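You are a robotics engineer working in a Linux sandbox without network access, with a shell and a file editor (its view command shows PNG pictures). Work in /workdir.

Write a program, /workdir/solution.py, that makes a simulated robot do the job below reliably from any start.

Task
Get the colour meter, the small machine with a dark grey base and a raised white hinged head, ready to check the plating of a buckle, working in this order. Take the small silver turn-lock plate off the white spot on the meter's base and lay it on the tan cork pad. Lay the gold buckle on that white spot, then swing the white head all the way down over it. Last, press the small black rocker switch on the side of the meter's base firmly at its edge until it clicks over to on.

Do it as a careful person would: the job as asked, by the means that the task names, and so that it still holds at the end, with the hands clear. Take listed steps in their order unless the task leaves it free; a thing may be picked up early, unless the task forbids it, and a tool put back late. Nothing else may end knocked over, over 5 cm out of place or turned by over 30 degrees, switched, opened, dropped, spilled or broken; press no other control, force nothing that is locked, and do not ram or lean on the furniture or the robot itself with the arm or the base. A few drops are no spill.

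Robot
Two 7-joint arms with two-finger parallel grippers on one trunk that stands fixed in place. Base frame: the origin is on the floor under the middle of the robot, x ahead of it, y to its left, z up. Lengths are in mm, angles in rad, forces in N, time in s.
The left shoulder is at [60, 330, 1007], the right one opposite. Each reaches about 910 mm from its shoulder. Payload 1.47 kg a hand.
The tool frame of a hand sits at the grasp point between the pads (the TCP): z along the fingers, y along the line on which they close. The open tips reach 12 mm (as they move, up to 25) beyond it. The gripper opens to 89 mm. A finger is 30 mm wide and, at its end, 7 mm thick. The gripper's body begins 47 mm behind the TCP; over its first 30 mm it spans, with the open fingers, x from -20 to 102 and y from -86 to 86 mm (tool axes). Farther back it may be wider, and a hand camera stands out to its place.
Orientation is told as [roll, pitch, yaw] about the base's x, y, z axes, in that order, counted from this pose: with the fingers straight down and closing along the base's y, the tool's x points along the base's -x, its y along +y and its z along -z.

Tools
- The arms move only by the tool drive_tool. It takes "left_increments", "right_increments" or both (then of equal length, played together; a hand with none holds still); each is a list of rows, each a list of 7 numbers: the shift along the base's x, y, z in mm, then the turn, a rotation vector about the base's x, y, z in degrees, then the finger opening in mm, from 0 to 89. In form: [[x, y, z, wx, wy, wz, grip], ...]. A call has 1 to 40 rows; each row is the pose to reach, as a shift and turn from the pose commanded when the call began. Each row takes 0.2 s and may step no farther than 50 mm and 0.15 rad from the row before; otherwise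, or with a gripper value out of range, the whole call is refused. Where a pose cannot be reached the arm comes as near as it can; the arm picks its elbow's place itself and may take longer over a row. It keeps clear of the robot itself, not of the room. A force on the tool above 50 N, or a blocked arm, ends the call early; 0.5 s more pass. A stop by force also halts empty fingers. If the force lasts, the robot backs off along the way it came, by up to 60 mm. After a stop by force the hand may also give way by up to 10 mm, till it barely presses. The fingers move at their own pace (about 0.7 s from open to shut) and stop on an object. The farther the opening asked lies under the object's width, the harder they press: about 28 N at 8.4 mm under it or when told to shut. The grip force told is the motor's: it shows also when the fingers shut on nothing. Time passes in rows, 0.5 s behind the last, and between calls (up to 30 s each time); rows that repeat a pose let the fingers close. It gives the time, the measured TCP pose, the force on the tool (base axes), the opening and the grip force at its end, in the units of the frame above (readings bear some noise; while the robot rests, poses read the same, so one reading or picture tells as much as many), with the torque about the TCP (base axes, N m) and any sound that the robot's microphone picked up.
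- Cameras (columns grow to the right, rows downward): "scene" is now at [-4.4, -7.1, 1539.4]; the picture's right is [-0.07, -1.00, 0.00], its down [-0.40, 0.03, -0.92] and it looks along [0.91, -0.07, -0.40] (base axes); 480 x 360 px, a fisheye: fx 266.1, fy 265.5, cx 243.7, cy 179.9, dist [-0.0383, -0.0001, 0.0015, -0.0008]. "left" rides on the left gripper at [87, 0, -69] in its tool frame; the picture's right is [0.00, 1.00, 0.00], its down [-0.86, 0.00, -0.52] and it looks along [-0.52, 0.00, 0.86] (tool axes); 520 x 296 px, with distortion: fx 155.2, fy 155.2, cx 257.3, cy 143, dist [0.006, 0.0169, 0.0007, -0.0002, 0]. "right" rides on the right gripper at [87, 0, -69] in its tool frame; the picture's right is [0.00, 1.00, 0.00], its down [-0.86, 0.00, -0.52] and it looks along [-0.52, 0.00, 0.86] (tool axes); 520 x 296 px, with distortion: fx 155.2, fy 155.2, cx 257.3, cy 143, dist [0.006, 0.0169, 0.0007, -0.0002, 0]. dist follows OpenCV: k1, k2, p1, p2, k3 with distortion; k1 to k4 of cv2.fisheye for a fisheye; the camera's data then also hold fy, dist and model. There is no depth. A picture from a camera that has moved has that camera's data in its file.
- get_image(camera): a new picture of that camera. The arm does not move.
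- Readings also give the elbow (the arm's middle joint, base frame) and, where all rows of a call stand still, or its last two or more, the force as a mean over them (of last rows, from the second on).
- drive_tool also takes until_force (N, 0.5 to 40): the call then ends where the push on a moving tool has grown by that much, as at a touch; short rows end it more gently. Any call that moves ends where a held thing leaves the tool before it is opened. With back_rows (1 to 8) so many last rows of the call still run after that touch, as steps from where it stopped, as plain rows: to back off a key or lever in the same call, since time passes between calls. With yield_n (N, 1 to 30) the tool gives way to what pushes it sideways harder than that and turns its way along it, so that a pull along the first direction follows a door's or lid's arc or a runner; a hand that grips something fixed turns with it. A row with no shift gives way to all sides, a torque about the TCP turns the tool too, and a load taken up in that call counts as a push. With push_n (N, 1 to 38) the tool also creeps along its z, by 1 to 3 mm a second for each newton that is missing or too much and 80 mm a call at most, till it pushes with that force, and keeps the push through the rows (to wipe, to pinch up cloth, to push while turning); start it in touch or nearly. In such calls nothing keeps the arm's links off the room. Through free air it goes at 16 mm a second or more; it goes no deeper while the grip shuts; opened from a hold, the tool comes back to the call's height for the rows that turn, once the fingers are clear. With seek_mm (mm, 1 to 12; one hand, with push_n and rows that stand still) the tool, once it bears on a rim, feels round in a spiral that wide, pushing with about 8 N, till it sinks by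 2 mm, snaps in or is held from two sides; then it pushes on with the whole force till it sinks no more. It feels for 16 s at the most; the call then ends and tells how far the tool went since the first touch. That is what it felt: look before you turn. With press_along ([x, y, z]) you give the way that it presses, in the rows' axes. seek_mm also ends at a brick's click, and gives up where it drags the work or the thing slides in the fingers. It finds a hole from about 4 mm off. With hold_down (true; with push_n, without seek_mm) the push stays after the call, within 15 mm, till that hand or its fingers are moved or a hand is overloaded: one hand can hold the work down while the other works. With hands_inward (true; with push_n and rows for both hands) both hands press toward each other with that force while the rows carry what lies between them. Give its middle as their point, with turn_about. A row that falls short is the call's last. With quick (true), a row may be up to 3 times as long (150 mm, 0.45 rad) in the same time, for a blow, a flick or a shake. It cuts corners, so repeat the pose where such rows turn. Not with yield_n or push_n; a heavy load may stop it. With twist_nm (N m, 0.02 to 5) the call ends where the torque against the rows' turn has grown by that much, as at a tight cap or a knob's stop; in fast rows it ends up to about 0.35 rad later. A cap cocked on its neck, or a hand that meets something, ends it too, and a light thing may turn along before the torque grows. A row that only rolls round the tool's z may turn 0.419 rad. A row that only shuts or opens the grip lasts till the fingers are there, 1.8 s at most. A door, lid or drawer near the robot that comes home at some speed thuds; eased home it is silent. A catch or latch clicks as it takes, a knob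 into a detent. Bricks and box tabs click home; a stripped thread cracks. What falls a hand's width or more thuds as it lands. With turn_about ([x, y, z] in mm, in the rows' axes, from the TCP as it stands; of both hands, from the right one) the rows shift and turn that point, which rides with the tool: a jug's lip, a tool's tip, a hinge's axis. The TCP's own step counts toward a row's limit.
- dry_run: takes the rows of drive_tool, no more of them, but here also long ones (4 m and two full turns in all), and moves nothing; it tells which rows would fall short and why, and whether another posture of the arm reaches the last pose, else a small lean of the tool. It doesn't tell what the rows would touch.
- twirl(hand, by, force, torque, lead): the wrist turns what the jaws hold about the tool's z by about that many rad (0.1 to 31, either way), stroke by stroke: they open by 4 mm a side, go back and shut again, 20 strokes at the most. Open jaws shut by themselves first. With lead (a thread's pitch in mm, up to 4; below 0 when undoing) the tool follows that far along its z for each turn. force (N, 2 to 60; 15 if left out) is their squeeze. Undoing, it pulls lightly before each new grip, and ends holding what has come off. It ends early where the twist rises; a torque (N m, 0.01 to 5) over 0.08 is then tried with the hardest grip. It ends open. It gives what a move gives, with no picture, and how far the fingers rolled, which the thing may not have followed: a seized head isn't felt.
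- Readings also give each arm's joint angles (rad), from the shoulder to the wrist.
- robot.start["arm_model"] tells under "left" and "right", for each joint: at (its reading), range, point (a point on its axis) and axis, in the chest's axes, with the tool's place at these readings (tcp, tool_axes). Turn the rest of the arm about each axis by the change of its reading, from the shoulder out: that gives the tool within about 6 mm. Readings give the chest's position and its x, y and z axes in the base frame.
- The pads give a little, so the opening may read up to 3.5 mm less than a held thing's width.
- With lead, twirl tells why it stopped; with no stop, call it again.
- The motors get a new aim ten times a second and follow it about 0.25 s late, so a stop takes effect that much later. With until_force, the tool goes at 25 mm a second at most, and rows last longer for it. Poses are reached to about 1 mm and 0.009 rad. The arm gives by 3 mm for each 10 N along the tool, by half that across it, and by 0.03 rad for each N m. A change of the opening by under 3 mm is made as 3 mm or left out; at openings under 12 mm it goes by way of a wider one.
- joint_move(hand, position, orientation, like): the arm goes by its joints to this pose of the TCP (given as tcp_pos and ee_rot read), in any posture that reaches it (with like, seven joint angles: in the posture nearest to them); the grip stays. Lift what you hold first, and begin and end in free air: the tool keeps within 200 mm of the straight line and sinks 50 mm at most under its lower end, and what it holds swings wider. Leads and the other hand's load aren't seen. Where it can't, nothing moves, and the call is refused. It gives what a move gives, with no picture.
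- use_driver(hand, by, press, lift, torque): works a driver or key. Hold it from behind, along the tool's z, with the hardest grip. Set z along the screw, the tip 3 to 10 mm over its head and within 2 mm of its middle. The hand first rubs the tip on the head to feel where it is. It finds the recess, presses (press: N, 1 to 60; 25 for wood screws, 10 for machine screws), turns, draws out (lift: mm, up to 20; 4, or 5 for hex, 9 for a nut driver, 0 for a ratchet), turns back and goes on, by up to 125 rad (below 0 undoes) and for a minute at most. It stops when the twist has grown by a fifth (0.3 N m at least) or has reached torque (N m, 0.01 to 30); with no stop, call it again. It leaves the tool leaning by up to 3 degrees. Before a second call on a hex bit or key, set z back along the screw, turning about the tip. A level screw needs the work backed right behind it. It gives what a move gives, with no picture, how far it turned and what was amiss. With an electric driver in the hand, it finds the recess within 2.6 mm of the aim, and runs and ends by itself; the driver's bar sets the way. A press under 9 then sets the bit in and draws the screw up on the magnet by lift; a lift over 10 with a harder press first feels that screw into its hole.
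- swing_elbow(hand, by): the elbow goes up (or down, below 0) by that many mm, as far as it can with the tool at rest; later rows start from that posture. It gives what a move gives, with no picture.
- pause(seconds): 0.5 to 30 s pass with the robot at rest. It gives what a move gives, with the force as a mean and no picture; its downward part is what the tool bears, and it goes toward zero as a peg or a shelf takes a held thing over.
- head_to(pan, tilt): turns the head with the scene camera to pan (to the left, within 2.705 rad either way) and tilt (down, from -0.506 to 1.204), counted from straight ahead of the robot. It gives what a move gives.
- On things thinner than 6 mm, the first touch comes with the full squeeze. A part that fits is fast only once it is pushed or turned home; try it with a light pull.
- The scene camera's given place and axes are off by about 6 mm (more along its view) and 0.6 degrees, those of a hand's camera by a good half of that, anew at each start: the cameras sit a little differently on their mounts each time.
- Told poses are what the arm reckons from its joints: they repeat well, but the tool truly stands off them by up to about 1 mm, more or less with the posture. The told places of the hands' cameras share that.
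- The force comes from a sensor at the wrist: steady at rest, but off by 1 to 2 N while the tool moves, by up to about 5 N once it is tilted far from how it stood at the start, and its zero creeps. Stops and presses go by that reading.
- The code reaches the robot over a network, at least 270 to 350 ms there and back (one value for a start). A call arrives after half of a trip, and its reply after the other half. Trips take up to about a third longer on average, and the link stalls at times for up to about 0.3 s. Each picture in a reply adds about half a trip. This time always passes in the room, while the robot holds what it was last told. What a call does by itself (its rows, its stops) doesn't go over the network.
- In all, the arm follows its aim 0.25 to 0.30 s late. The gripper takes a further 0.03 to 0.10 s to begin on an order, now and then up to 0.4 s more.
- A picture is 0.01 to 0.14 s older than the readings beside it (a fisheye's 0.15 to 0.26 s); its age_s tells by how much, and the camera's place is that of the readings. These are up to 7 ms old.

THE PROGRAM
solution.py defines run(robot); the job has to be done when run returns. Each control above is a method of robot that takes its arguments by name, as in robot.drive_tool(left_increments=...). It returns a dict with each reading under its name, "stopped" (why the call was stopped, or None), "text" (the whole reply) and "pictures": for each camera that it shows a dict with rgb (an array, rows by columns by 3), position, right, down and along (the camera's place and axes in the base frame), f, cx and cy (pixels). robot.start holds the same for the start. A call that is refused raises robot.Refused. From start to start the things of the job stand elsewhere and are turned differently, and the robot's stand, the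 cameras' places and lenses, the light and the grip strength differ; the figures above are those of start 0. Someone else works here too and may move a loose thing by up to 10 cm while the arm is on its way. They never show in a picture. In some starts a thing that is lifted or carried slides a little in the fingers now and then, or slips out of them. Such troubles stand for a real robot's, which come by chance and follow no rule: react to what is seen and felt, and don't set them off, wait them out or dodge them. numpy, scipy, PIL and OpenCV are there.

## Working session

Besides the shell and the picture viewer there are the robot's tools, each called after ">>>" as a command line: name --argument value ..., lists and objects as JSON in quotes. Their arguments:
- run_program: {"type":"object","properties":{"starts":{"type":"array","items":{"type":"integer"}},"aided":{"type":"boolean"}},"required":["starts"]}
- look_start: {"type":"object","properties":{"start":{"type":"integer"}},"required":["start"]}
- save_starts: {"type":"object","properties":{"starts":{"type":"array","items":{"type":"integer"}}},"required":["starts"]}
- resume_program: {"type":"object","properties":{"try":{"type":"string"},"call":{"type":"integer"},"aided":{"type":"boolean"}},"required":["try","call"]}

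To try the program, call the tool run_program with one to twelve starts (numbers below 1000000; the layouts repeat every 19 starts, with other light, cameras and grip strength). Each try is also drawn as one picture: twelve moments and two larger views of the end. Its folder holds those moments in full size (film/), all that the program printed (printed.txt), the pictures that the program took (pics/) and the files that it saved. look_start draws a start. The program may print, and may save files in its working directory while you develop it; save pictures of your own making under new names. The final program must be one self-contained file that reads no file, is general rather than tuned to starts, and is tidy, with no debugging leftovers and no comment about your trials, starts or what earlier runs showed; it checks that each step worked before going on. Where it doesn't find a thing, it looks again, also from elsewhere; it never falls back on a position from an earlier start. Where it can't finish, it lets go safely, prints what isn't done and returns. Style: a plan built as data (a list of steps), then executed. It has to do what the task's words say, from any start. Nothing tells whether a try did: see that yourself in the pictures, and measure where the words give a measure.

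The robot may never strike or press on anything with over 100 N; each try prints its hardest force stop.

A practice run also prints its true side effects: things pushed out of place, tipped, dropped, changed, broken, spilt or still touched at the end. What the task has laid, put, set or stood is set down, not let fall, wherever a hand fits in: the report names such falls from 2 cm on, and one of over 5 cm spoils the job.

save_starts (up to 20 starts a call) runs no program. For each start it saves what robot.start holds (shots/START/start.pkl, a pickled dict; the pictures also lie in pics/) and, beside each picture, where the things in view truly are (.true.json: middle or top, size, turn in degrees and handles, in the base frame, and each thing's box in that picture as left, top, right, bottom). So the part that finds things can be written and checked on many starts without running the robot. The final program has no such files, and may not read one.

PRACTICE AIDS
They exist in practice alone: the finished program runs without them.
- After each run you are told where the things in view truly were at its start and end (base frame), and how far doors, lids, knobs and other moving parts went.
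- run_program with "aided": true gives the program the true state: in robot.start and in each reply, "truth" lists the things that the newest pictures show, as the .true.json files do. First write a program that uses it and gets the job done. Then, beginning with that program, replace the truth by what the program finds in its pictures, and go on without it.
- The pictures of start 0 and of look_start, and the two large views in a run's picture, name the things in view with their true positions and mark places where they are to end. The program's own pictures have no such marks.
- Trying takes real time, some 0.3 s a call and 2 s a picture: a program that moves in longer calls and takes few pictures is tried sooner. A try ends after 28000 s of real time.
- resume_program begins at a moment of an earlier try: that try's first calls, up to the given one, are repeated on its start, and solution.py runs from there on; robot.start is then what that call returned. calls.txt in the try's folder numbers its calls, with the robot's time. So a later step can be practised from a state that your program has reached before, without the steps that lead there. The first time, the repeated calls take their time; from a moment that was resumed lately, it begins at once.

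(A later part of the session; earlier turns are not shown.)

View /workdir/pics/z.png

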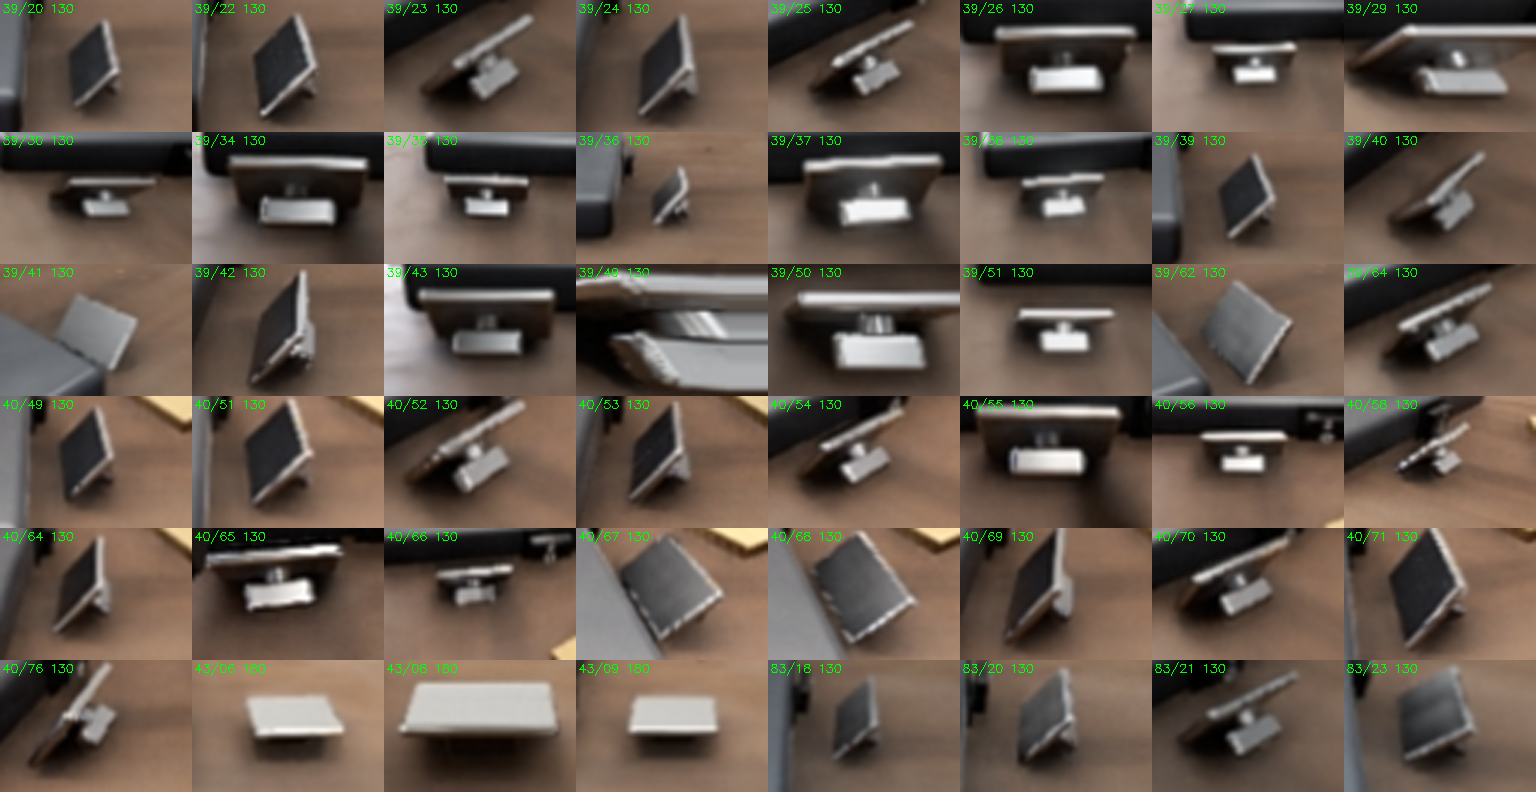

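```bash
cd /workdir; wc -l src/*; cat dev/build.sh; cat src/a_model.py src/b_hand.py
```

```text
  316 src/a_model.py
  147 src/b_hand.py
  143 src/c_eyes.py
  416 src/c_find.py
  240 src/d_plan.py
  312 src/e_job.py
 1574 total
#!/bin/bash
cd /workdir/src
case $1 in
 aided) cat a_model.py b_hand.py c_eyes.py d_plan.py e_job.py ../dev/aided.py ../dev/trace.py > ../solution.py;;
 trace) cat a_model.py b_hand.py c_eyes.py c_find.py d_plan.py e_job.py ../dev/trace.py ../dev/trace2.py > ../solution.py;;
 final) cat a_model.py b_hand.py c_eyes.py c_find.py d_plan.py e_job.py > ../solution.py;;
esac
"""Gets the colour meter ready to check the plating of a buckle.

Lengths are in mm, forces in N and angles in degrees, except for joint angles (rad).
"""
from dataclasses import dataclass, replace
from functools import cached_property, lru_cache, partial
from itertools import islice, product

import cv2
import numpy as np
from scipy.optimize import minimize
from scipy.spatial.transform import Rotation

X, Y, Z = np.eye(3)


class Unfinished(Exception):
    """A step could not be done."""


# ---------------------------------------------------------------- geometry

def turn(axis, degrees):
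    """The matrix of a turn about a unit axis."""
    x, y, z = axis
    cross = np.array([[0, -z, y], [z, 0, -x], [-y, x, 0]])
    angle = np.radians(degrees)
    return np.eye(3) + np.sin(angle) * cross + (1 - np.cos(angle)) * cross @ cross


def turn_onto(vector, goal):
    """The matrix of the least turn that takes one direction to another."""
    return Rotation.align_vectors([goal], [vector])[0].as_matrix()


def heading(azimuth):
    return turn(Z, azimuth)[:, 0]


def azimuth_of(vector):
    return np.degrees(np.arctan2(vector[1], vector[0]))


def wrap(angle, period=360):
    return (angle + period / 2) % period - period / 2


def corners(low, high):
    return np.array(list(product(*zip(low, high))), float)


def box_distance(points, low, high):
    """The signed distance of points from a box."""
    beyond = np.maximum(np.subtract(low, points), points - np.asarray(high))
    return np.linalg.norm(np.maximum(beyond, 0), axis=-1) + np.minimum(beyond.max(-1), 0)


@dataclass(frozen=True)
class Place:
    """Where a thing lies: the middle of its underside, its turn, and how far and which way it slopes up."""
    at: np.ndarray
    yaw: float = 0.0
    slope: float = 0.0
    uphill: float = 0.0

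    @cached_property
    def axes(self):
        level = turn(Z, self.yaw)
        return turn(heading(self.uphill - 90), self.slope) @ level if self.slope else level

    @property
    def normal(self):
        return self.axes[:, 2]

    def to_world(self, points):
        return np.asarray(points, float) @ self.axes.T + self.at

    def to_local(self, points):
        return (points - self.at) @ self.axes

    def shifted(self, shift):
        return replace(self, at=self.at + shift)

    def apart(self, other):
        return np.linalg.norm((self.at - other.at)[:2])


@dataclass(frozen=True)
class Pose:
    """A hand's grasp point, its tool axes and its finger opening."""
    at: np.ndarray
    axes: np.ndarray
    opening: float

    def shifted(self, shift):
        return replace(self, at=self.at + shift)

    def opened(self, opening):
        return replace(self, opening=opening)

    def turn_from(self, other):
        """The rotation vector (degrees) that takes the other pose's axes to these."""
        return Rotation.from_matrix(self.axes @ other.axes.T).as_rotvec(degrees=True)

    def backed(self, back, up, normal=Z):
        """The pose drawn back against the way that the fingers point, and raised off a surface."""
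        ahead = np.cross(normal, np.cross(self.axes[:, 2], normal))
        return self.shifted(up * normal - back * ahead / np.linalg.norm(ahead))


FINGERS_DOWN = np.diag([-1.0, 1.0, -1.0])


def attitude(azimuth, tilt, roll=0):
    """Tool axes with the fingers leant from straight down toward an azimuth."""
    return turn(Z, azimuth) @ turn(Y, -tilt) @ FINGERS_DOWN @ turn(Z, roll)


def subdivide(start, poses, step, turn_step=6):
    """Evenly spaced poses on the straight lines from start through the poses."""
    path = []
    for end in poses:
        shift, spin = end.at - start.at, end.turn_from(start)
        count = int(max(np.linalg.norm(shift) / step, np.linalg.norm(spin) / turn_step)) + 1
        for part in np.arange(1, count + 1) / count:
            axes = Rotation.from_rotvec(spin * part, degrees=True).as_matrix() @ start.axes
            path.append(Pose(start.at + shift * part, axes, end.opening))
        start = end
    return path


# ---------------------------------------------------------------- the things of the job

@dataclass(frozen=True)
class Kind:
    name: str
    length: float
    width: float
    thickness: float
    height: float
    grip: tuple = None    # the length and width of the part to take it by
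    floor: float = 0      # how high above the underside the finger tips come down beside that part

    def box(self):
        return (-self.length / 2, -self.width / 2, 0), (self.length / 2, self.width / 2, self.height)


PLATE = Kind("turn-lock plate", 42, 28, 3, 17, grip=(21, 10), floor=4)
BUCKLE = Kind("buckle", 45, 37, 5, 5, grip=(45, 37))
PAD = Kind("cork pad", 120, 90, 8, 8)
METER, SPOT = "colour meter", "white spot"
KNOB = (-10.5, -2.3, 8.5), (10.5, 2.3, 16.5)

# The meter's frame has its origin on top of the base, under the lowered head's nose; x is toward the hinge.
BASE = (-65, -70, -25), (145, 70, 0)
PILLAR = (107, -38, 0), (145, 38, 50)
LABEL = [(-65.5, y, z) for y, z in ((25, -2), (-25, -2), (-25, -23), (25, -23), (25, -2))]
ROCKER = (33, -80, -22), (57, -70, -4)
ROCKER_EDGE = np.array([45, -78, -4.0])
BASE_HEIGHT = 25
BASE_ROUNDING = 6
SPOT_MIDDLE = np.array([-5, 0, 0.5])
SPOT_RADIUS = 21
HINGE = np.array([105, 0, 55.0])
HEAD_RAISED = 64.5
# The head's frame has its origin on the hinge and lies like the meter's when the head is down.
HEAD = (-148, -37, -26), (-10, 37, 25)
NOSE = (-118, -13, -51), (-92, 13, -26)
HANDLE = (-184, -32, -18), (-145, 32, -10)
HANDLE_BAR = np.array([-179.5, 0, -14.0])

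USUAL_BENCH_HEIGHT = 1000
CLUTTER_HEIGHT = 200


def on_head(points, angle):
    """Points of the head in the meter's frame, with the head raised by an angle."""
    return np.asarray(points, float) @ turn(Y, angle).T + HINGE


# ---------------------------------------------------------------- the gripper's shape

CAMERA = np.array([87, 0, -69.0])


def shell(low, high, step):
    """Points on the faces of a box."""
    ticks = [np.linspace(a, b, int(np.ceil((b - a) / step)) + 1) for a, b in zip(low, high)]
    points = np.array(list(product(*ticks)))
    return points[(np.isclose(points, low) | np.isclose(points, high)).any(1)]


def link_angle(opening):
    return np.arccos((opening / 2 - 8.9) / 55)


def tip_reach(opening):
    """How far the finger tips stand beyond the grasp point."""
    return 55 * np.sin(link_angle(opening)) - 30


def tip_corners(opening):
    outer = opening / 2 + 7
    return np.array(list(product((-15, 15), (-outer, outer), [tip_reach(opening)])))


SHUT_TIPS = (-15, -7, -30), (15, 7, tip_reach(0))
SHUT_END = shell((-15, -7, tip_reach(0)), SHUT_TIPS[1], 4)
KNOB_SHELL = shell(*KNOB, 5)


@lru_cache(None)
def gripper_shape(opening):
    """Points on the fingers, and on the rest of the hand, in the tool's frame."""
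    tip, inner = tip_reach(opening), opening / 2
    swing = link_angle(opening) - np.radians(26.8)
    knuckle = np.array([0, 35 + 55.5 * np.cos(swing), 55.5 * np.sin(swing) - 91])
    finger = np.vstack([shell((-15, inner, tip - 14), (15, inner + 7, tip), 8),
                        shell((-15, inner, tip - 50), (15, inner + 13, tip - 14), 13)])
    links = np.vstack([np.linspace(end, knuckle, 6) + side * X
                       for end in ((0, inner + 13, tip - 42), (0, 45, -90)) for side in (-9, 9)])
    across, along, back = shell((-1, -1, 0), (1, 1, 1), 0.15).T
    body = np.c_[across * (25 + 11 * back), along * (53 - 11 * back), -47 - 103 * back]
    wrist = [40 * heading(a) - b * Z for a in range(0, 360, 20) for b in range(150, 291, 20)]
    connector = shell((-56, -20, -112), (-30, 20, -85), 10)
    camera = shell((-12.5, -12.5, -25), (12.5, 12.5, 0), 13) @ turn(Y, -31.3).T + CAMERA
    stalk = np.linspace((36, 0, -125), (88, 0, -92), 6)
    mirror = (1, -1, 1)
    return (np.vstack([finger, finger * mirror]),
            np.vstack([links, links * mirror, body, wrist, connector, camera, stalk]))


def tips_on(point, axes, opening):
    """The pose in which the middle of the finger tips' lowest edge is at a point."""
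    corners = tip_corners(opening) @ axes.T
    lowest = corners[corners[:, 2] < corners[:, 2].min() + 0.5].mean(0)
    return Pose(point - lowest, axes, opening)


# ---------------------------------------------------------------- what is known of the bench

class Workplace:
    """The last known places of the things, and the room that they leave the hands."""

    def __init__(self):
        self.meter = None
        self.head_angle = HEAD_RAISED
        self.things = {}
        self.bench_map = None

    @property
    def bench_height(self):
        return self.meter.at[2] - BASE_HEIGHT

    def support(self, points, kind=None):
        """The points brought to the height of the surface on which a thing there would lie."""
        on_base = box_distance(self.meter.to_local(points)[..., :2], BASE[0][:2], BASE[1][:2]) < 0
        on_pad = (self.margin_on_pad(points) > 0) & (kind is not PAD)
        heights = self.bench_height + np.maximum(on_base * BASE_HEIGHT, on_pad * PAD.height)
        return points * (1, 1, 0) + heights[..., None] * Z

    def steps(self):
        """The edges on which a thing may lean: the two ends of each one's foot, and its height."""
        bodies = [(self.meter, BASE), (self.meter, ROCKER)]
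        if PAD in self.things:
            bodies.append((self.things[PAD], PAD.box()))
        for place, box in bodies:
            top = place.to_world(corners(*box)[[1, 5, 7, 3, 1]])
            height = top[0, 2] - self.bench_height
            for start, end in zip(top, top[1:]):
                yield start - height * Z, end - height * Z, height

    def margin_on_pad(self, points):
        if PAD not in self.things:
            return np.full(points.shape[:-1], -np.inf)
        low, high = PAD.box()
        return -box_distance(self.things[PAD].to_local(points)[..., :2], low[:2], high[:2])

    def from_meter(self, points, ignore=None):
        local = self.meter.to_local(points)
        in_head = (local - HINGE) @ turn(Y, self.head_angle)
        return np.min([box_distance(local, *box) for box in (BASE, PILLAR, ROCKER)]
                      + [box_distance(in_head, *box) for box in (HEAD, NOSE, HANDLE) if box is not ignore], axis=0)

    def distance(self, points, ignore=None):
        """The distance of points from the bench top, the meter and the loose things."""
        return np.min([points[:, 2] - self.bench_height, self.from_meter(points, ignore)]
                      + [box_distance(place.to_local(points), *kind.box())
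                         for kind, place in self.things.items() if kind is not ignore], axis=0)

    def possible(self, kind, place):
        """Tells whether a thing could rest so: not in the meter or the pad, and held up by them if it slopes."""
        level = 0 if place.slope else PAD.height / 2
        section = place.to_world(shell(*np.multiply(kind.box(), (1, 1, 0)), 3) + level * Z)
        gap = self.from_meter(section).min()
        if PAD in self.things and kind is not PAD:
            gap = min(gap, box_distance(self.things[PAD].to_local(section), *PAD.box()).min())
        if not place.slope:
            return gap > 0.1 - level
        return 7 < place.slope < 75 and abs(gap) < 3.5 and abs(section[:, 2].min() - self.bench_height) < 3.5

    def clutter_distance(self, points):
        """The distance of points from whatever else stands on the bench."""
        above = points[:, 2] - self.bench_height - CLUTTER_HEIGHT
        return np.maximum(self.bench_map.from_clutter(points), above)

    def clearance(self, pose, ignore=None):
        """The hand's gaps to the known things and to clutter; finger tips may rest on a top."""
        fingers, rest = (part @ pose.axes.T + pose.at for part in gripper_shape(round(pose.opening)))
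        fingers[:, 2] = np.maximum(fingers[:, 2], fingers[:, 2].min() + 12)
        points = np.vstack([fingers, rest])
        return np.array([self.distance(points, ignore).min(), self.clutter_distance(points).min()])

    def in_sight(self, eye, point):
        line = np.linspace(point + 20 * Z, eye, 20)
        return self.distance(line).min() > 2


# ---------------------------------------------------------------- the arms

class Chain:
    """An arm's kinematics, to tell beforehand whether it can follow a path."""
    JOINT_MARGIN = 0.1
    STRAIGHTEST_ELBOW = 0.35

    def __init__(self, start, side):
        model = start["arm_model"][side]
        self.zero = np.array(model["at"])
        self.low, self.high = np.array(model["range"]).T
        self.low[3] = self.STRAIGHTEST_ELBOW
        chest, origin = np.array(start["chest axes"]), np.array(start["chest position"])
        self.points = np.array(model["point"]) @ chest + origin
        self.axes = np.array(model["axis"]) @ chest
        self.tcp = np.array(model["tcp"]) @ chest + origin
        self.tool = (np.array(model["tool_axes"]) @ chest).T

    def forward(self, joints):
        """The tool's place and axes, and each joint's point and axis."""
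        spin, shift, points, axes = np.eye(3), np.zeros(3), [], []
        for point, axis, angle in zip(self.points, self.axes, np.degrees(joints - self.zero)):
            points.append(spin @ point + shift)
            axes.append(spin @ axis)
            spin = spin @ turn(axis, angle)
            shift = points[-1] - spin @ point
        return spin @ self.tcp + shift, spin @ self.tool, np.array(points), np.array(axes)

    def follow(self, joints, path):
        """The joint angles after a path of short steps, or None if the arm cannot follow it."""
        for pose in path:
            for _ in range(8):
                tcp, tool, points, axes = self.forward(joints)
                miss = np.r_[(pose.at - tcp) / 300, np.cross(tool.T, pose.axes.T).sum(0) / 2]
                if np.linalg.norm(miss) < 0.004:
                    break
                jacobian = np.vstack([np.cross(axes, tcp - points).T / 300, axes.T])
                joints = joints + jacobian.T @ np.linalg.solve(jacobian @ jacobian.T + 1e-3 * np.eye(6), miss)
            else:
                return None
            if np.minimum(joints - self.low, self.high - joints).min() < self.JOINT_MARGIN:
                return None
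        return joints


@dataclass(frozen=True)
class Hold:
    """What a hand holds and at which opening; the thing's place and its normal are in the tool's frame."""
    kind: Kind
    width: float
    offset: np.ndarray
    normal: np.ndarray

    @classmethod
    def of(cls, kind, place, pose, width):
        return cls(kind, width, (place.at - pose.at) @ pose.axes * (1, 0, 1), place.normal @ pose.axes)

    def point(self, pose):
        return pose.at + pose.axes @ self.offset


class Hand:
    """One arm with its gripper and camera."""
    # Ready postures in front of the bench: the outward azimuth of the fingers, and joint angles
    # like the wanted ones. The last joint cannot pass through a half turn, hence one on each side.
    POSTURES = [(25, (0.0, -0.6, 0.0, 2.1, -0.1, 1.1, -2.7)),
                (-25, (0.0, -0.6, 0.0, 2.1, 0.1, 1.1, 2.7))]
    PARKED_JOINTS = (-0.2, -0.75, -0.2, 2.07, -0.25, 1.67, -2.5)
    MAX_ROWS = 40

    def __init__(self, link, side):
        self.link, self.side = link, side
        self.outward = 1 if side == "left" else -1
        self.chain = Chain(link.reading, side)
        self.opening = float(self.read("width"))
        self.holding = None
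        self.parked = False
        self.postures = [self.ready_posture(*posture) for posture in self.POSTURES]

    def ready_posture(self, azimuth, like):
        pose = Pose(np.array([380, self.outward * 330, 1180.0]), attitude(self.outward * azimuth, 30), 60)
        seed = Pose(*self.chain.forward(np.array(like))[:2], 60)
        return pose, self.chain.follow(np.array(like), subdivide(seed, [pose], 30))

    def read(self, name):
        return np.array(self.link.reading[f"{self.side}_{name}"])

    @property
    def pose(self):
        axes = Rotation.from_euler("xyz", self.read("ee_rot")).as_matrix() @ FINGERS_DOWN
        return Pose(self.read("tcp_pos"), axes, self.opening)

    def drive(self, poses, step=25, **options):
        """Moves in straight lines through the poses; tells whether nothing stopped the hand."""
        path = subdivide(self.pose, poses, step)
        self.parked = False
        for first in range(0, len(path), self.MAX_ROWS):
            here, part = self.pose, path[first:first + self.MAX_ROWS]
            rows = [[*map(float, (*(p.at - here.at), *p.turn_from(here), p.opening))] for p in part]
            self.opening = part[-1].opening
            if self.link.call("drive_tool", **{f"{self.side}_increments": rows}, **options)["stopped"]:
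                return False
        return np.linalg.norm(self.pose.at - path[-1].at) < 8

    def feel(self, pose, force, step=2):
        """Moves slowly toward a pose; tells whether it touched something on the way."""
        self.drive([pose], step, until_force=force)
        return bool(self.link.reading["stopped"])

    def grip(self, opening):
        """Opens or shuts the fingers; gives the opening that they come to."""
        pose = self.pose.opened(opening)
        self.drive([pose, pose])
        return float(self.read("width"))

    def take_posture(self, pose, joints):
        """Goes by the joints, through free air."""
        orientation = Rotation.from_matrix(pose.axes @ FINGERS_DOWN).as_euler("xyz")
        self.parked = False
        self.link.call("joint_move", hand=self.side, position=pose.at.tolist(),
                       orientation=orientation.tolist(), like=[float(j) for j in joints])

    def park(self):
        """Takes the hand out of the scene camera's view of the bench."""
        if not self.parked:
            pose = Pose(np.array([280, self.outward * 500, 1180.0]), attitude(self.outward * 60, 10), 60)
            self.take_posture(pose, self.PARKED_JOINTS)
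            self.parked = True


class Link:
    """The line to the robot: keeps its newest readings and what it has heard."""

    def __init__(self, robot):
        self.robot, self.reading, self.heard = robot, robot.start, []

    def call(self, name, **arguments):
        reply = getattr(self.robot, name)(**arguments)
        self.reading = {**self.reading, **reply}
        if reply.get("heard"):
            self.heard.append(str(reply["heard"]))
        return reply

    def picture(self, camera):
        return self.call("get_image", camera=camera)["pictures"][camera]
```

```bash
cd /workdir; cat src/c_eyes.py src/c_find.py
```

```text
# ---------------------------------------------------------------- pictures

def ramp(values, low, high):
    return np.clip((values - low) / (high - low), 0, 1)


class Picture:
    """A camera's picture, with maps of its edges and of the colours that matter."""

    def __init__(self, shot, eye_shift=0.0):
        self.shot = shot
        self.eye = np.array(shot["position"]) + eye_shift
        self.axes = np.array([shot["right"], shot["down"], shot["along"]])
        rgb = shot["rgb"].astype(np.float32)
        red, green, blue = np.log(rgb + 8).transpose(2, 0, 1)
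        self.colour = np.dstack([green, red - green, green - blue])
        edges = self.edge_map(rgb)
        self.maps = {"edges": edges, "busy": np.linalg.norm(edges, axis=-1), "black": ramp(green, 4.3, 3.7)}

    @staticmethod
    def edge_map(rgb):
        """Each pixel's edge as a vector: twice its normal's angle, and a strength below 1."""
        rgb = cv2.GaussianBlur(rgb, (0, 0), 0.6)
        du, dv = (cv2.Scharr(rgb, -1, *order) / 32 for order in ((1, 0), (0, 1)))
        tensor = np.dstack([(du * du - dv * dv).mean(2), (2 * du * dv).mean(2), (du * du + dv * dv).mean(2)])
        tensor = cv2.GaussianBlur(tensor, (0, 0), 0.6)
        contrast = np.sqrt(tensor[..., 2:]) + 1e-3
        return tensor[..., :2] / (contrast * (contrast + 8))

    def map_colours(self, wood):
        """Maps the colours by how they differ from the bench's wood, which cancels the light's cast."""
        light, red, yellow = (cv2.GaussianBlur(self.colour, (0, 0), 0.6) - wood.astype(np.float32)).transpose(2, 0, 1)
        grey = ramp(red + yellow, -0.1, -0.3)
        self.maps.update(
            grey=grey * ramp(light, 0.5, 0.3),
            white=grey * ramp(light, 0.1, 0.4),
            gold=ramp(yellow - red, 0.05, 0.35) * ramp(yellow, -0.05, 0.1),
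            cork=ramp(yellow - red, 0.05, 0.15) * ramp(yellow, -0.03, 0.04) * ramp(red, 0.16, 0.06),
            shine=np.clip(3 * (light - cv2.medianBlur(light.copy(), 5)), -1, 1))

    def covered(self, points, radius, blur=1):
        """The pixels on which balls round the points show."""
        mask = np.zeros(self.colour.shape[:2], np.uint8)
        depths = (points - self.eye) @ self.axes[2]
        for pixel, depth in zip(self.pixels(points[depths > 25]), depths[depths > 25]):
            cv2.circle(mask, tuple(np.rint(pixel).astype(int).tolist()), int(radius * self.shot["f"] / depth) + blur, 1, -1)
        return mask > 0

    def blank(self, points):
        """Leaves out of all maps what is hidden behind the points."""
        hidden = self.covered(points, 6)
        for image in (self.colour, *self.maps.values()):
            image[hidden] = np.nan

    def discount(self, points):
        """Weakens the edges at points where they are known to belong to something else."""
        known = self.covered(points, 1.5, 2)
        for name in ("edges", "busy", "shine"):
            self.maps[name][known] *= 0.25

    def pixels(self, points):
        shot, k = self.shot, self.shot["dist"]
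        x, y, z = np.moveaxis((points - self.eye) @ self.axes.T, -1, 0)
        if shot["model"] == "fisheye":
            radius = np.hypot(x, y) + 1e-9
            angle = np.arctan2(radius, z)
            scale = angle * np.polyval([*k[3::-1], 1], angle ** 2) / radius
            u, v = x * scale, y * scale
        else:
            x, y = x / np.maximum(z, 1e-3), y / np.maximum(z, 1e-3)
            square = x * x + y * y
            scale = np.polyval([k[4], k[1], k[0], 1], np.minimum(square, 5))
            u = x * scale + 2 * k[2] * x * y + k[3] * (square + 2 * x * x)
            v = y * scale + 2 * k[3] * x * y + k[2] * (square + 2 * y * y)
        return np.stack([shot["f"] * u + shot["cx"], shot["fy"] * v + shot["cy"]], -1)

    def sample(self, image, points):
        """An image's values where points show in it; not a number for points out of view."""
        pixels = np.clip(self.pixels(points), -9, 9999).astype(np.float32).reshape(-1, 2)
        rows = np.resize(pixels, (len(pixels) // 64 + 1, 64, 2))
        values = cv2.remap(image, rows, None, cv2.INTER_LINEAR, borderValue=(np.nan,) * 4)
        return values.reshape(-1, *image.shape[2:])[:len(pixels)].reshape(points.shape[:-1] + image.shape[2:])

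    def shows(self, points):
        return np.isfinite(self.sample(self.colour, points)[:, 0])

    def shadow(self, points, height):
        """Where the lines of sight through points meet a level."""
        rays = points - self.eye
        return self.eye + rays * (height - self.eye[2]) / rays[..., 2:]


class BenchMap:
    """The bench top from above: its outline, and what else stands on it."""
    CELL = 5
    SIZE = (220, 380)

    def __init__(self, picture, height):
        self.picture = picture
        self.corner = np.array([250.0, -950.0, height])
        colour = cv2.blur(np.nan_to_num(picture.sample(picture.colour, self.points())), (3, 3))
        self.wood = np.median(colour[colour[..., 1:].sum(-1) > 0.15], axis=0)
        for _ in range(3):
            self.bare = (np.abs(colour - self.wood) < (0.5, 0.11, 0.11)).all(-1)
            self.wood = np.median(colour[self.bare], axis=0)
        solid = cv2.morphologyEx(self.bare.astype(np.uint8), cv2.MORPH_OPEN, np.ones((5, 5)))
        _, labels, stats, _ = cv2.connectedComponentsWithStats(solid)
        top = labels == 1 + np.argmax(stats[1:, cv2.CC_STAT_AREA])
        self.top = cv2.fillConvexPoly(np.zeros(self.SIZE, np.uint8), cv2.convexHull(cv2.findNonZero(top.astype(np.uint8))), 1)
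        self.edge = self.signed_distance(1 - self.top)
        self.clutter = None

    def move(self, shift):
        self.corner = self.corner + shift

    def points(self):
        return self.corner + self.CELL * np.dstack([*np.indices(self.SIZE), np.zeros(self.SIZE)])

    def points_on_top(self, every):
        return self.points()[::every, ::every][self.top[::every, ::every] > 0]

    def signed_distance(self, mask):
        return self.CELL * (cv2.distanceTransform(1 - mask, cv2.DIST_L2, 5) - cv2.distanceTransform(mask, cv2.DIST_L2, 5))

    def cells(self, points):
        return np.clip(np.rint((points - self.corner)[..., :2] / self.CELL), 0, np.subtract(self.SIZE, 1)).astype(np.int32)

    def mark_clutter(self, known):
        """Takes for clutter all on the top that is neither wood nor within the known bodies."""
        explained = np.zeros(self.SIZE, np.uint8)
        for body in known:
            outline = cv2.convexHull(self.cells(self.picture.shadow(body, self.corner[2]))[:, ::-1].copy())
            cv2.fillConvexPoly(explained, outline, 1)
        mask = self.top & ~self.bare & (1 - cv2.dilate(explained, np.ones((7, 7))))
        self.clutter = self.signed_distance(cv2.morphologyEx(mask, cv2.MORPH_OPEN, np.ones((9, 9))))

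    def from_clutter(self, points):
        return self.clutter[tuple(np.moveaxis(self.cells(points), -1, 0))]

    def from_edge(self, points):
        return self.edge[tuple(np.moveaxis(self.cells(points), -1, 0))]


# ---------------------------------------------------------------- patterns

@dataclass(frozen=True)
class Cue:
    """Points of a thing at which one of a picture's maps should be strong (or weak, by the weight)."""
    map: str
    weight: float
    points: np.ndarray
    directions: np.ndarray = None

    def placed(self, place):
        directions = None if self.directions is None else self.directions @ place.axes.T
        return replace(self, points=place.to_world(self.points), directions=directions)


def along(line, spacing):
    """Evenly spaced points on a line of straight pieces, and its direction at each."""
    line = np.asarray(line, float)
    pieces = np.diff(line, axis=0)
    run = np.r_[0, np.cumsum(np.linalg.norm(pieces, axis=1))]
    count = max(int(run[-1] / spacing), 2)
    stations = (np.arange(count) + 0.5) * run[-1] / count
    piece = np.searchsorted(run, stations) - 1
    directions = pieces[piece] / np.diff(run)[piece, None]
    return line[piece] + directions * (stations - run[piece])[:, None], directions


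def edge_cue(weight, lines, spacing):
    return Cue("edges", weight, *map(np.vstack, zip(*(along(line, spacing) for line in lines))))


def rectangle(length, width, z, x=0):
    return np.array([(x + a * length / 2, b * width / 2, z) for a, b in ((1, 1), (-1, 1), (-1, -1), (1, -1), (1, 1))])


def circle(radius):
    return np.array([SPOT_MIDDLE + radius * heading(a) for a in range(0, 361, 10)])


def outline(body, eye):
    """The closed line round a convex body as seen from the eye."""
    rays = body - eye
    ahead = rays.mean(0) / np.linalg.norm(rays.mean(0))
    side = np.cross(ahead, Z)
    flat = np.c_[rays @ side, rays @ np.cross(ahead, side)] / (rays @ ahead)[:, None]
    hull = cv2.convexHull(1000 * flat.astype(np.float32), returnPoints=False).ravel()
    return body[np.r_[hull, hull[0]]]


def beside(line, eye, offset, spacing):
    """Points that show just outside an outline, or inside it for an offset below zero."""
    points, directions = along(line, spacing)
    normals = np.cross(directions, points - eye)
    normals /= np.linalg.norm(normals, axis=1)[:, None]
    return points + offset * normals * np.sign(np.sum(normals * (points - points.mean(0))))


def rounded(box, radius):
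    """Points on a box with rounded edges."""
    ball = shell((-1, -1, -1), (1, 1, 1), 0.5)
    ball = radius * ball / np.linalg.norm(ball, axis=1)[:, None]
    return (corners(np.add(box[0], radius), np.subtract(box[1], radius))[:, None] + ball).reshape(-1, 3)


def blur_margin(eye):
    """An offset wide enough to clear a picture's blur, at the eye's distance."""
    return 2 + np.linalg.norm(eye) / 130


def meter_pattern(eye, head_angle):
    """The cues of the meter's base, pillar, label and spot that the head leaves in sight."""
    base, margin = outline(rounded(BASE, BASE_ROUNDING), eye), blur_margin(eye)
    pillar = [(PILLAR[0][0], y, z) for y, z in ((-38, 35), (-38, 0), (38, 0), (38, 35))]
    cues = [edge_cue(0.35, [base], 8), edge_cue(0.15, [circle(SPOT_RADIUS)], 5),
            edge_cue(0.15, [LABEL], 5), edge_cue(0.15, [pillar], 6),
            Cue("grey", 0.3, beside(base, eye, -margin, 10)), Cue("grey", -0.3, beside(base, eye, margin, 10)),
            Cue("white", 0.1, circle(SPOT_RADIUS - 6)), Cue("white", -0.1, circle(SPOT_RADIUS + 14))]
    seen = []
    for cue in cues:
        rays = np.linspace(cue.points, eye, 40)[2:]
        in_head = (rays - HINGE) @ turn(Y, head_angle)
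        free = np.minimum(box_distance(in_head, *HEAD), box_distance(rays, *PILLAR)).min(0) > 0
        if free.sum() > 3:
            seen.append(Cue(cue.map, cue.weight, cue.points[free], None if cue.directions is None else cue.directions[free]))
    return seen


def head_pattern(eye, angle):
    """The cues of the white head and its black handle, raised by an angle."""
    body = on_head(corners(*HEAD), angle)
    line = outline(body, eye)
    bar = on_head([HANDLE_BAR + y * Y for y in (-22, 22)], angle)
    return [edge_cue(0.4, [line], 10), Cue("white", 0.3, beside(line, eye, -8, 10)),
            Cue("black", 0.3, along(bar, 4)[0])]


def pad_pattern(eye):
    line, margin = outline(corners(*PAD.box()), eye), blur_margin(eye)
    return [edge_cue(0.3, [line], 12), Cue("cork", 0.4, beside(line, eye, -margin, 12)),
            Cue("cork", 0.3, along(rectangle(70, 40, PAD.height), 20)[0]),
            Cue("cork", -0.7, beside(line, eye, margin, 12))]


def buckle_pattern(eye):
    frame = rectangle(BUCKLE.length - 4, BUCKLE.width - 4, BUCKLE.height / 2)
    line = outline(rounded(BUCKLE.box(), 2.4), eye)
    holes = np.array(list(product((-10, 0, 10), (-7, 7), [BUCKLE.height / 2])))
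    return [edge_cue(0.3, [line], 6), Cue("gold", 1.0, along(frame, 5)[0]), Cue("gold", -0.3, holes),
            Cue("gold", -1.0, beside(line, eye, blur_margin(eye), 6))]


def plate_pattern(eye):
    """The cues of the plate's four sides, nearest first, and of its knob; its near rim and crest shine."""
    rim = rectangle(PLATE.length - 1, PLATE.width - 1, 2)
    sides = sorted((rim[i:i + 2] for i in range(4)), key=lambda side: -side.mean(0) @ eye / np.linalg.norm(side.mean(0)))
    (back, _, low), (front, _, high) = KNOB
    crest = [(back, 0, high - 0.7), (front, 0, high - 0.7)]
    feet = sorted(corners(*KNOB)[::2], key=lambda corner: corner @ np.cross(eye, Z))
    ends = [[corner, corner + (high - low) * Z] for corner in (feet[0], feet[-1])]
    top = along(rectangle(32, 18, PLATE.thickness), 8)[0]
    return [*(edge_cue(weight, [side], 4.5) for weight, side in zip((0.3, 0.3, 0.3, 0.2), sides)),
            edge_cue(0.3, [crest], 4), edge_cue(0.25, ends, 2.5),
            Cue("shine", 0.1, along(sides[0], 4)[0] + 0.5 * Z), Cue("shine", 0.25, along(crest, 4)[0]),
            Cue("grey", 0.3, top), Cue("white", 0.1, top), Cue("black", -0.1, top), Cue("gold", -0.3, along(rim, 8)[0])]


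def finger_pattern(pose):
    """The cues of the two finger tips' outlines, in the base frame."""
    half, tip = pose.opening / 2 + 1.1, tip_reach(pose.opening) - 1.5
    line = np.array([(-15, 0, -34), (-15, 0, 0), (15, 0, 0), (15, 5.7, 0), (15, 5.7, -11), (15, 8, -12), (15, 8, -32)])
    lines = [((line + (0, half, tip)) * (1, side, 1)) @ pose.axes.T + pose.at for side in (-1, 1)]
    inside = [(np.array([(x, half + y, tip - z) for x, y in ((15, 3), (0, 0)) for z in (5, 15, 25)]) * (1, side, 1))
              @ pose.axes.T + pose.at for side in (-1, 1)]
    ends = [line[2:4] for line in lines]
    return [edge_cue(0.8, lines, 2), edge_cue(0.2, ends, 1), Cue("black", 0.3, np.vstack(inside))]


def agreement(picture, cues, shifts):
    """How well a picture bears out the cues, for each of several shifts of them."""
    total = np.zeros(len(shifts))
    for cue in cues:
        points = cue.points + shifts[:, None]
        values = picture.sample(picture.maps[cue.map], points)
        if cue.directions is not None:
            u, v = np.moveaxis(picture.pixels(points + cue.directions) - picture.pixels(points), -1, 0)
            values = (values[..., 0] * (v * v - u * u) - values[..., 1] * 2 * u * v) / (u * u + v * v + 1e-9)
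        in_view = np.isfinite(values).sum(1)
        total += cue.weight * np.nansum(values, 1) / np.maximum(in_view, 0.75 * len(cue.points))
    return total


def climb(merit, steps):
    """The nearest peak of a function of small changes, and its height; what has no step is held."""
    ways = np.diag(steps)[np.nonzero(steps)]
    simplex = np.vstack([np.zeros(len(ways)), np.eye(len(ways))])
    peak = minimize(lambda change: -merit(change @ ways), simplex[0], method="Nelder-Mead",
                    options=dict(initial_simplex=simplex, xatol=0.05, fatol=1e-3))
    return peak.x @ ways, -peak.fun


def lying_flat(points, yaws):
    """Groups of places to try: each is one place, with the shifts that lead to others near it."""
    tiles = np.unique(points[:, :2] // 150, axis=0, return_inverse=True)[1].ravel()
    parts = [points[tiles == tile] for tile in np.unique(tiles)]
    return [(Place(part.mean(0), yaw), part - part.mean(0)) for part, yaw in product(parts, yaws)]


def leaning(kind, feet, uphill, height):
    """Groups of places in which a thing stands on the bench and leans on a step above the given feet."""
    groups = []
    for spin, slope in product(range(0, 180, 15), (12, 20, 30, 42, 54, 66)):
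        half = np.abs(heading(spin)) @ (kind.length, kind.width, 0) / 2
        run, rise, _ = half * heading(slope)
        out = min(run, (height - rise) * run / rise)
        if out > -2 and 2 * rise > 0.6 * height:
            middle = feet.mean(0) - out * heading(uphill) + rise * Z
            groups.append((Place(middle, uphill + spin, slope, uphill), feet - feet.mean(0)))
    return groups


def search(picture, pattern, groups, count=3):
    """The places in the groups that fit a pattern best and differ from each other."""
    scores = np.concatenate([agreement(picture, [cue.placed(place) for cue in pattern(place.to_local(picture.eye))], shifts)
                             for place, shifts in groups])
    owners = np.repeat(np.arange(len(groups)), [len(shifts) for _, shifts in groups])
    points = np.vstack([place.at + shifts for place, shifts in groups])
    yaws = np.array([place.yaw for place, _ in groups])[owners]
    for _ in range(min(count, len(scores))):
        best = np.argmax(scores)
        yield replace(groups[owners[best]][0], at=points[best])
        alike = np.abs(wrap(yaws - yaws[best], 180)) < 40
        scores[alike & (np.linalg.norm(points - points[best], axis=1) < 15)] = -np.inf


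def refine(picture, pattern, place, free_height):
    """The place near a given one that fits a pattern best, and how well it fits."""
    leans = place.slope > 0
    steps = np.array([1, 1, 2 * free_height, 1 if free_height else 3, 3 * leans, 4 * leans])
    for size in (2.0, 1.0):
        cues, sight = pattern(place.to_local(picture.eye)), place.at - picture.eye
        ways = np.array([X, Y, sight / np.linalg.norm(sight)])

        def changed(change):
            return Place(place.at + change[:3] @ ways, *(change[3:] + (place.yaw, place.slope, place.uphill)))

        def merit(change):
            trial = changed(change)
            return agreement(picture, [cue.placed(trial) for cue in cues], np.zeros((1, 3)))[0]

        change, score = climb(merit, size * steps)
        place = changed(change)
    return place, score


def best_fit(picture, pattern, groups, free_height=False, possible=lambda place: True):
    fits = [refine(picture, pattern, place, free_height) for place in search(picture, pattern, groups)] if groups else []
    return max((fit for fit in fits if possible(fit[0])), key=lambda fit: fit[1], default=(None, -np.inf))


def disc(middle, radius, spacing):
    ticks = np.arange(-(radius // spacing), radius // spacing + 1) * spacing
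    return middle + np.array([(x, y, 0) for x, y in product(ticks, ticks) if np.hypot(x, y) <= radius])


# ---------------------------------------------------------------- seeing

class Eyes:
    """Takes pictures and keeps the workplace up to date with what they show."""
    PATTERNS = {PLATE: plate_pattern, BUCKLE: buckle_pattern, PAD: pad_pattern}
    YAWS = range(0, 180, 15)
    SURE = {PLATE: 0.83, BUCKLE: 0.4, PAD: 0.6}
    LIKELY = {PLATE: 0.72, BUCKLE: 0.25, PAD: 0.4}
    RANGE = {PLATE: 300, BUCKLE: 380, PAD: 420}
    LEANING_HANDICAP = 0.05
    SURE_FROM_AFAR = {BUCKLE: 0.25, PAD: 0.6}
    SURE_OF_METER_FROM_AFAR = 0.45
    SURE_OF_METER = 0.55
    SURE_OF_SHUT_METER = 0.46
    SURE_OF_HEAD = 0.35
    SURE_OF_FINGERS = 0.7

    def __init__(self, link, workplace):
        self.link, self.workplace = link, workplace
        self.mount_errors = {}
        self.rough = set()    # what is known from the scene camera only
        self.hunches = {}     # where the last picture showed something like a thing, but not surely
        self.height_felt = False

    def survey(self):
        """Notes roughly what the scene camera shows; gives the set of things seen."""
        workplace, picture = self.workplace, Picture(self.link.picture("scene"))
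        bench_map = BenchMap(picture, workplace.bench_height if workplace.meter else USUAL_BENCH_HEIGHT)
        picture.map_colours(bench_map.wood)
        points = bench_map.points_on_top(2) + BASE_HEIGHT * Z
        points = points[picture.sample(picture.maps["grey"], points + 60 * X) > 0.3]
        meter, score = best_fit(picture, self.meter_pattern, lying_flat(points, range(-60, 61, 12)))
        if score < self.SURE_OF_METER_FROM_AFAR:
            return set()
        workplace.meter, workplace.bench_map, self.rough = meter, bench_map, {METER}
        if PLATE not in workplace.things:
            workplace.things[PLATE] = Place(meter.at, meter.yaw + 90)
            self.rough.add(PLATE)
        head = on_head(np.vstack([corners(*HEAD), corners(*HANDLE)]), workplace.head_angle)
        known = [meter.to_world(corners(*BASE)), meter.to_world(np.vstack([corners(*PILLAR), head]))]
        if self.spot(picture, PAD, "cork", bench_map.points_on_top(2)):
            known.append(workplace.things[PAD].to_world(corners(*PAD.box())))
        bench_map.mark_clutter(known)
        points = bench_map.points_on_top(1)
        self.spot(picture, BUCKLE, "gold", points[bench_map.from_clutter(points) > 12])
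        return self.rough

    def spot(self, picture, kind, colour, points):
        points = self.workplace.support(points, kind)
        points = points[picture.sample(cv2.dilate(picture.maps[colour], np.ones((5, 5))), points) > 0.3]
        place, score = best_fit(picture, self.PATTERNS[kind], lying_flat(points, self.YAWS))
        if score > self.SURE_FROM_AFAR[kind]:
            self.workplace.things[kind] = place
            self.rough.add(kind)
        return kind in self.rough

    def meter_pattern(self, eye):
        return meter_pattern(eye, self.workplace.head_angle)

    def take(self, hand):
        """A picture of a hand's camera, set right by where the fingers show in it, without the fingers."""
        shot, pose = self.link.picture(hand.side), hand.pose.opened(float(hand.read("width")))
        if hand.side not in self.mount_errors and pose.opening > 50:
            self.find_mount_error(hand.side, Picture(shot), pose)
        picture = Picture(shot, pose.axes @ self.mount_errors.get(hand.side, np.zeros(3)))
        picture.map_colours(self.wood_in(picture))
        fingers, rest = gripper_shape(round(pose.opening))
        picture.blank(np.vstack([fingers * (0.7, 1, 0.8), rest]) @ pose.axes.T + pose.at)
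        return picture

    def find_mount_error(self, side, picture, pose):
        cues = finger_pattern(pose)
        shifts = np.array(list(product(np.arange(-9, 9.1, 1.5), repeat=3)))
        rough = shifts[np.argmax(agreement(picture, cues, shifts))]
        change, score = climb(lambda change: agreement(picture, cues, (rough + change)[None])[0], np.ones(3))
        if score > self.SURE_OF_FINGERS:
            self.mount_errors[side] = -(rough + change) @ pose.axes

    def wood_in(self, picture):
        """The colour of the bare bench top near the camera."""
        bench_map = self.workplace.bench_map
        points = bench_map.points_on_top(3)
        colours = picture.sample(picture.colour, points)
        brown = (np.abs(colours[:, 1:] - bench_map.wood[1:]) < 0.15).all(1) & (colours[:, 0] > 4)
        nearest = np.argsort(np.linalg.norm(points[brown] - picture.eye, axis=1))[:400]
        return np.median(colours[brown][nearest], axis=0) if brown.any() else bench_map.wood

    def see_meter(self, hand):
        """Tells whether a hand's camera shows the meter, and notes its place."""
        picture, workplace = self.take(hand), self.workplace
        for radius, yaws in ((27, [0]), (130, np.arange(-30, 31, 10))):
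            groups = lying_flat(disc(workplace.meter.at, radius, 4.5), workplace.meter.yaw + np.array(yaws))
            meter, score = best_fit(picture, self.meter_pattern, groups, free_height=not self.height_felt)
            if score > (self.SURE_OF_METER if workplace.head_angle > 30 else self.SURE_OF_SHUT_METER):
                self.note_meter(meter)
                return True
        return False

    def note_meter(self, meter):
        """Heights go by the meter's, and what was seen from afar is off by as much as the meter was."""
        workplace = self.workplace
        shift = meter.at - workplace.meter.at
        for kind, place in workplace.things.items():
            workplace.things[kind] = place.shifted(shift if kind in self.rough else shift * Z)
        if METER in self.rough:
            workplace.bench_map.move(shift)
        workplace.meter, self.rough = meter, set()

    def note_felt_height(self, higher):
        """Sets all heights right by how much higher than expected a top was felt."""
        self.note_meter(self.workplace.meter.shifted(higher * Z))
        self.height_felt = True

    def see(self, hand, kind, near=None):
        """Tells whether a hand's camera shows a thing near a point or its last place, and notes where."""
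        workplace = self.workplace
        if near is None and kind not in workplace.things:
            return False
        picture = self.take(hand)
        if kind is PLATE:
            picture.discount(self.meter_edges(picture))
        last = workplace.things.get(kind)
        near = last.at if near is None else near
        fit = partial(best_fit, picture, self.PATTERNS[kind], possible=partial(workplace.possible, kind))
        place, score = fit(self.flat_places(picture, kind, near))
        if kind is not PAD:
            around = (place.at, 35) if score > self.SURE[kind] else (near, 90)
            fits = [(place, score), fit(self.leaning_places(picture, kind, *around))]
            if last and last.slope and picture.shows(last.at[None])[0]:
                fits.append(fit([(last, np.zeros((1, 3)))]))
            place, score = max(((place, score - self.LEANING_HANDICAP * bool(place and place.slope))
                                for place, score in fits), key=lambda fit: fit[1])
        self.hunches.pop(kind, None)
        if score > self.SURE[kind]:
            workplace.things[kind] = place
        elif score > self.LIKELY[kind]:
            self.hunches[kind] = place
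        return score > self.SURE[kind]

    def confirm(self, hand, kind):
        """Tells whether a hand's camera shows a thing surely, or something like it where it was just seen."""
        last = self.workplace.things[kind]
        return self.see(hand, kind) or (kind in self.hunches and self.hunches.pop(kind).apart(last) < 12)

    def meter_edges(self, picture):
        """Points on the edges that the meter itself shows."""
        meter = self.workplace.meter
        eye = meter.to_local(picture.eye)
        lines = [outline(rounded(BASE, BASE_ROUNDING), eye), rectangle(206, 136, -2, 40), outline(corners(*PILLAR), eye)]
        lines += [LABEL, *(np.add(LABEL[:2], depth * Z) for depth in range(-4, -20, -4))]
        white = picture.sample(picture.maps["white"], meter.to_world(circle(SPOT_RADIUS - 3))) > 0.8
        return meter.to_world(np.vstack([along(line, 2)[0] for line in lines] + [circle(SPOT_RADIUS)[white]]))

    def in_view(self, picture, kind, points):
        """Tells for each point whether a thing there would show well enough."""
        ranges = np.linalg.norm(points - picture.eye, axis=1)
        rays = np.linspace(points + 8 * Z, picture.eye, 25)
        return ((ranges < self.RANGE[kind]) & (picture.eye[2] - points[:, 2] > 0.28 * ranges)
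                & picture.shows(points) & (self.workplace.from_meter(rays).min(0) > 0))

    def flat_places(self, picture, kind, near):
        """The places near a point in which a thing could lie flat, and where the picture shows something."""
        workplace = self.workplace
        points = workplace.support(disc(near, 135, 8 if kind is PAD else 3), kind)
        points = points[(workplace.bench_map.from_edge(points) > -15) & (workplace.from_meter(points + 12 * Z) > 10)]
        if kind is PLATE:
            strength = cv2.dilate(np.nan_to_num(picture.maps["busy"]), np.ones((5, 5)))
            points = points[picture.sample(strength, points + PLATE.height * Z) > 0.3]
        return lying_flat(points[self.in_view(picture, kind, points)], self.YAWS)

    def leaning_places(self, picture, kind, near, radius):
        """The places near a point in which a thing could lean with its top toward the camera."""
        groups = []
        for start, end, height in self.workplace.steps():
            feet, uphill = along([start, end], 3)[0], azimuth_of(end - start) + 90
            feet = feet[(np.linalg.norm((feet - near)[:, :2], axis=1) < radius)
                        & self.in_view(picture, kind, feet - 12 * heading(uphill))]
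            if len(feet):
                groups += leaning(kind, feet, uphill, height)
        eyes = [place.to_local(picture.eye) for place, _ in groups]
        return [group for group, eye in zip(groups, eyes) if eye[2] > 0.28 * np.linalg.norm(eye)]

    def see_head(self, hand):
        """Notes by how much the head is raised, if the picture shows it."""
        picture, meter = self.take(hand), self.workplace.meter
        angles = np.arange(0, 66, 0.5)
        scores = [agreement(picture, [cue.placed(meter) for cue in head_pattern(meter.to_local(picture.eye), angle)],
                            np.zeros((1, 3)))[0] for angle in angles]
        if max(scores) > self.SURE_OF_HEAD:
            self.workplace.head_angle = angles[np.argmax(scores)]
```

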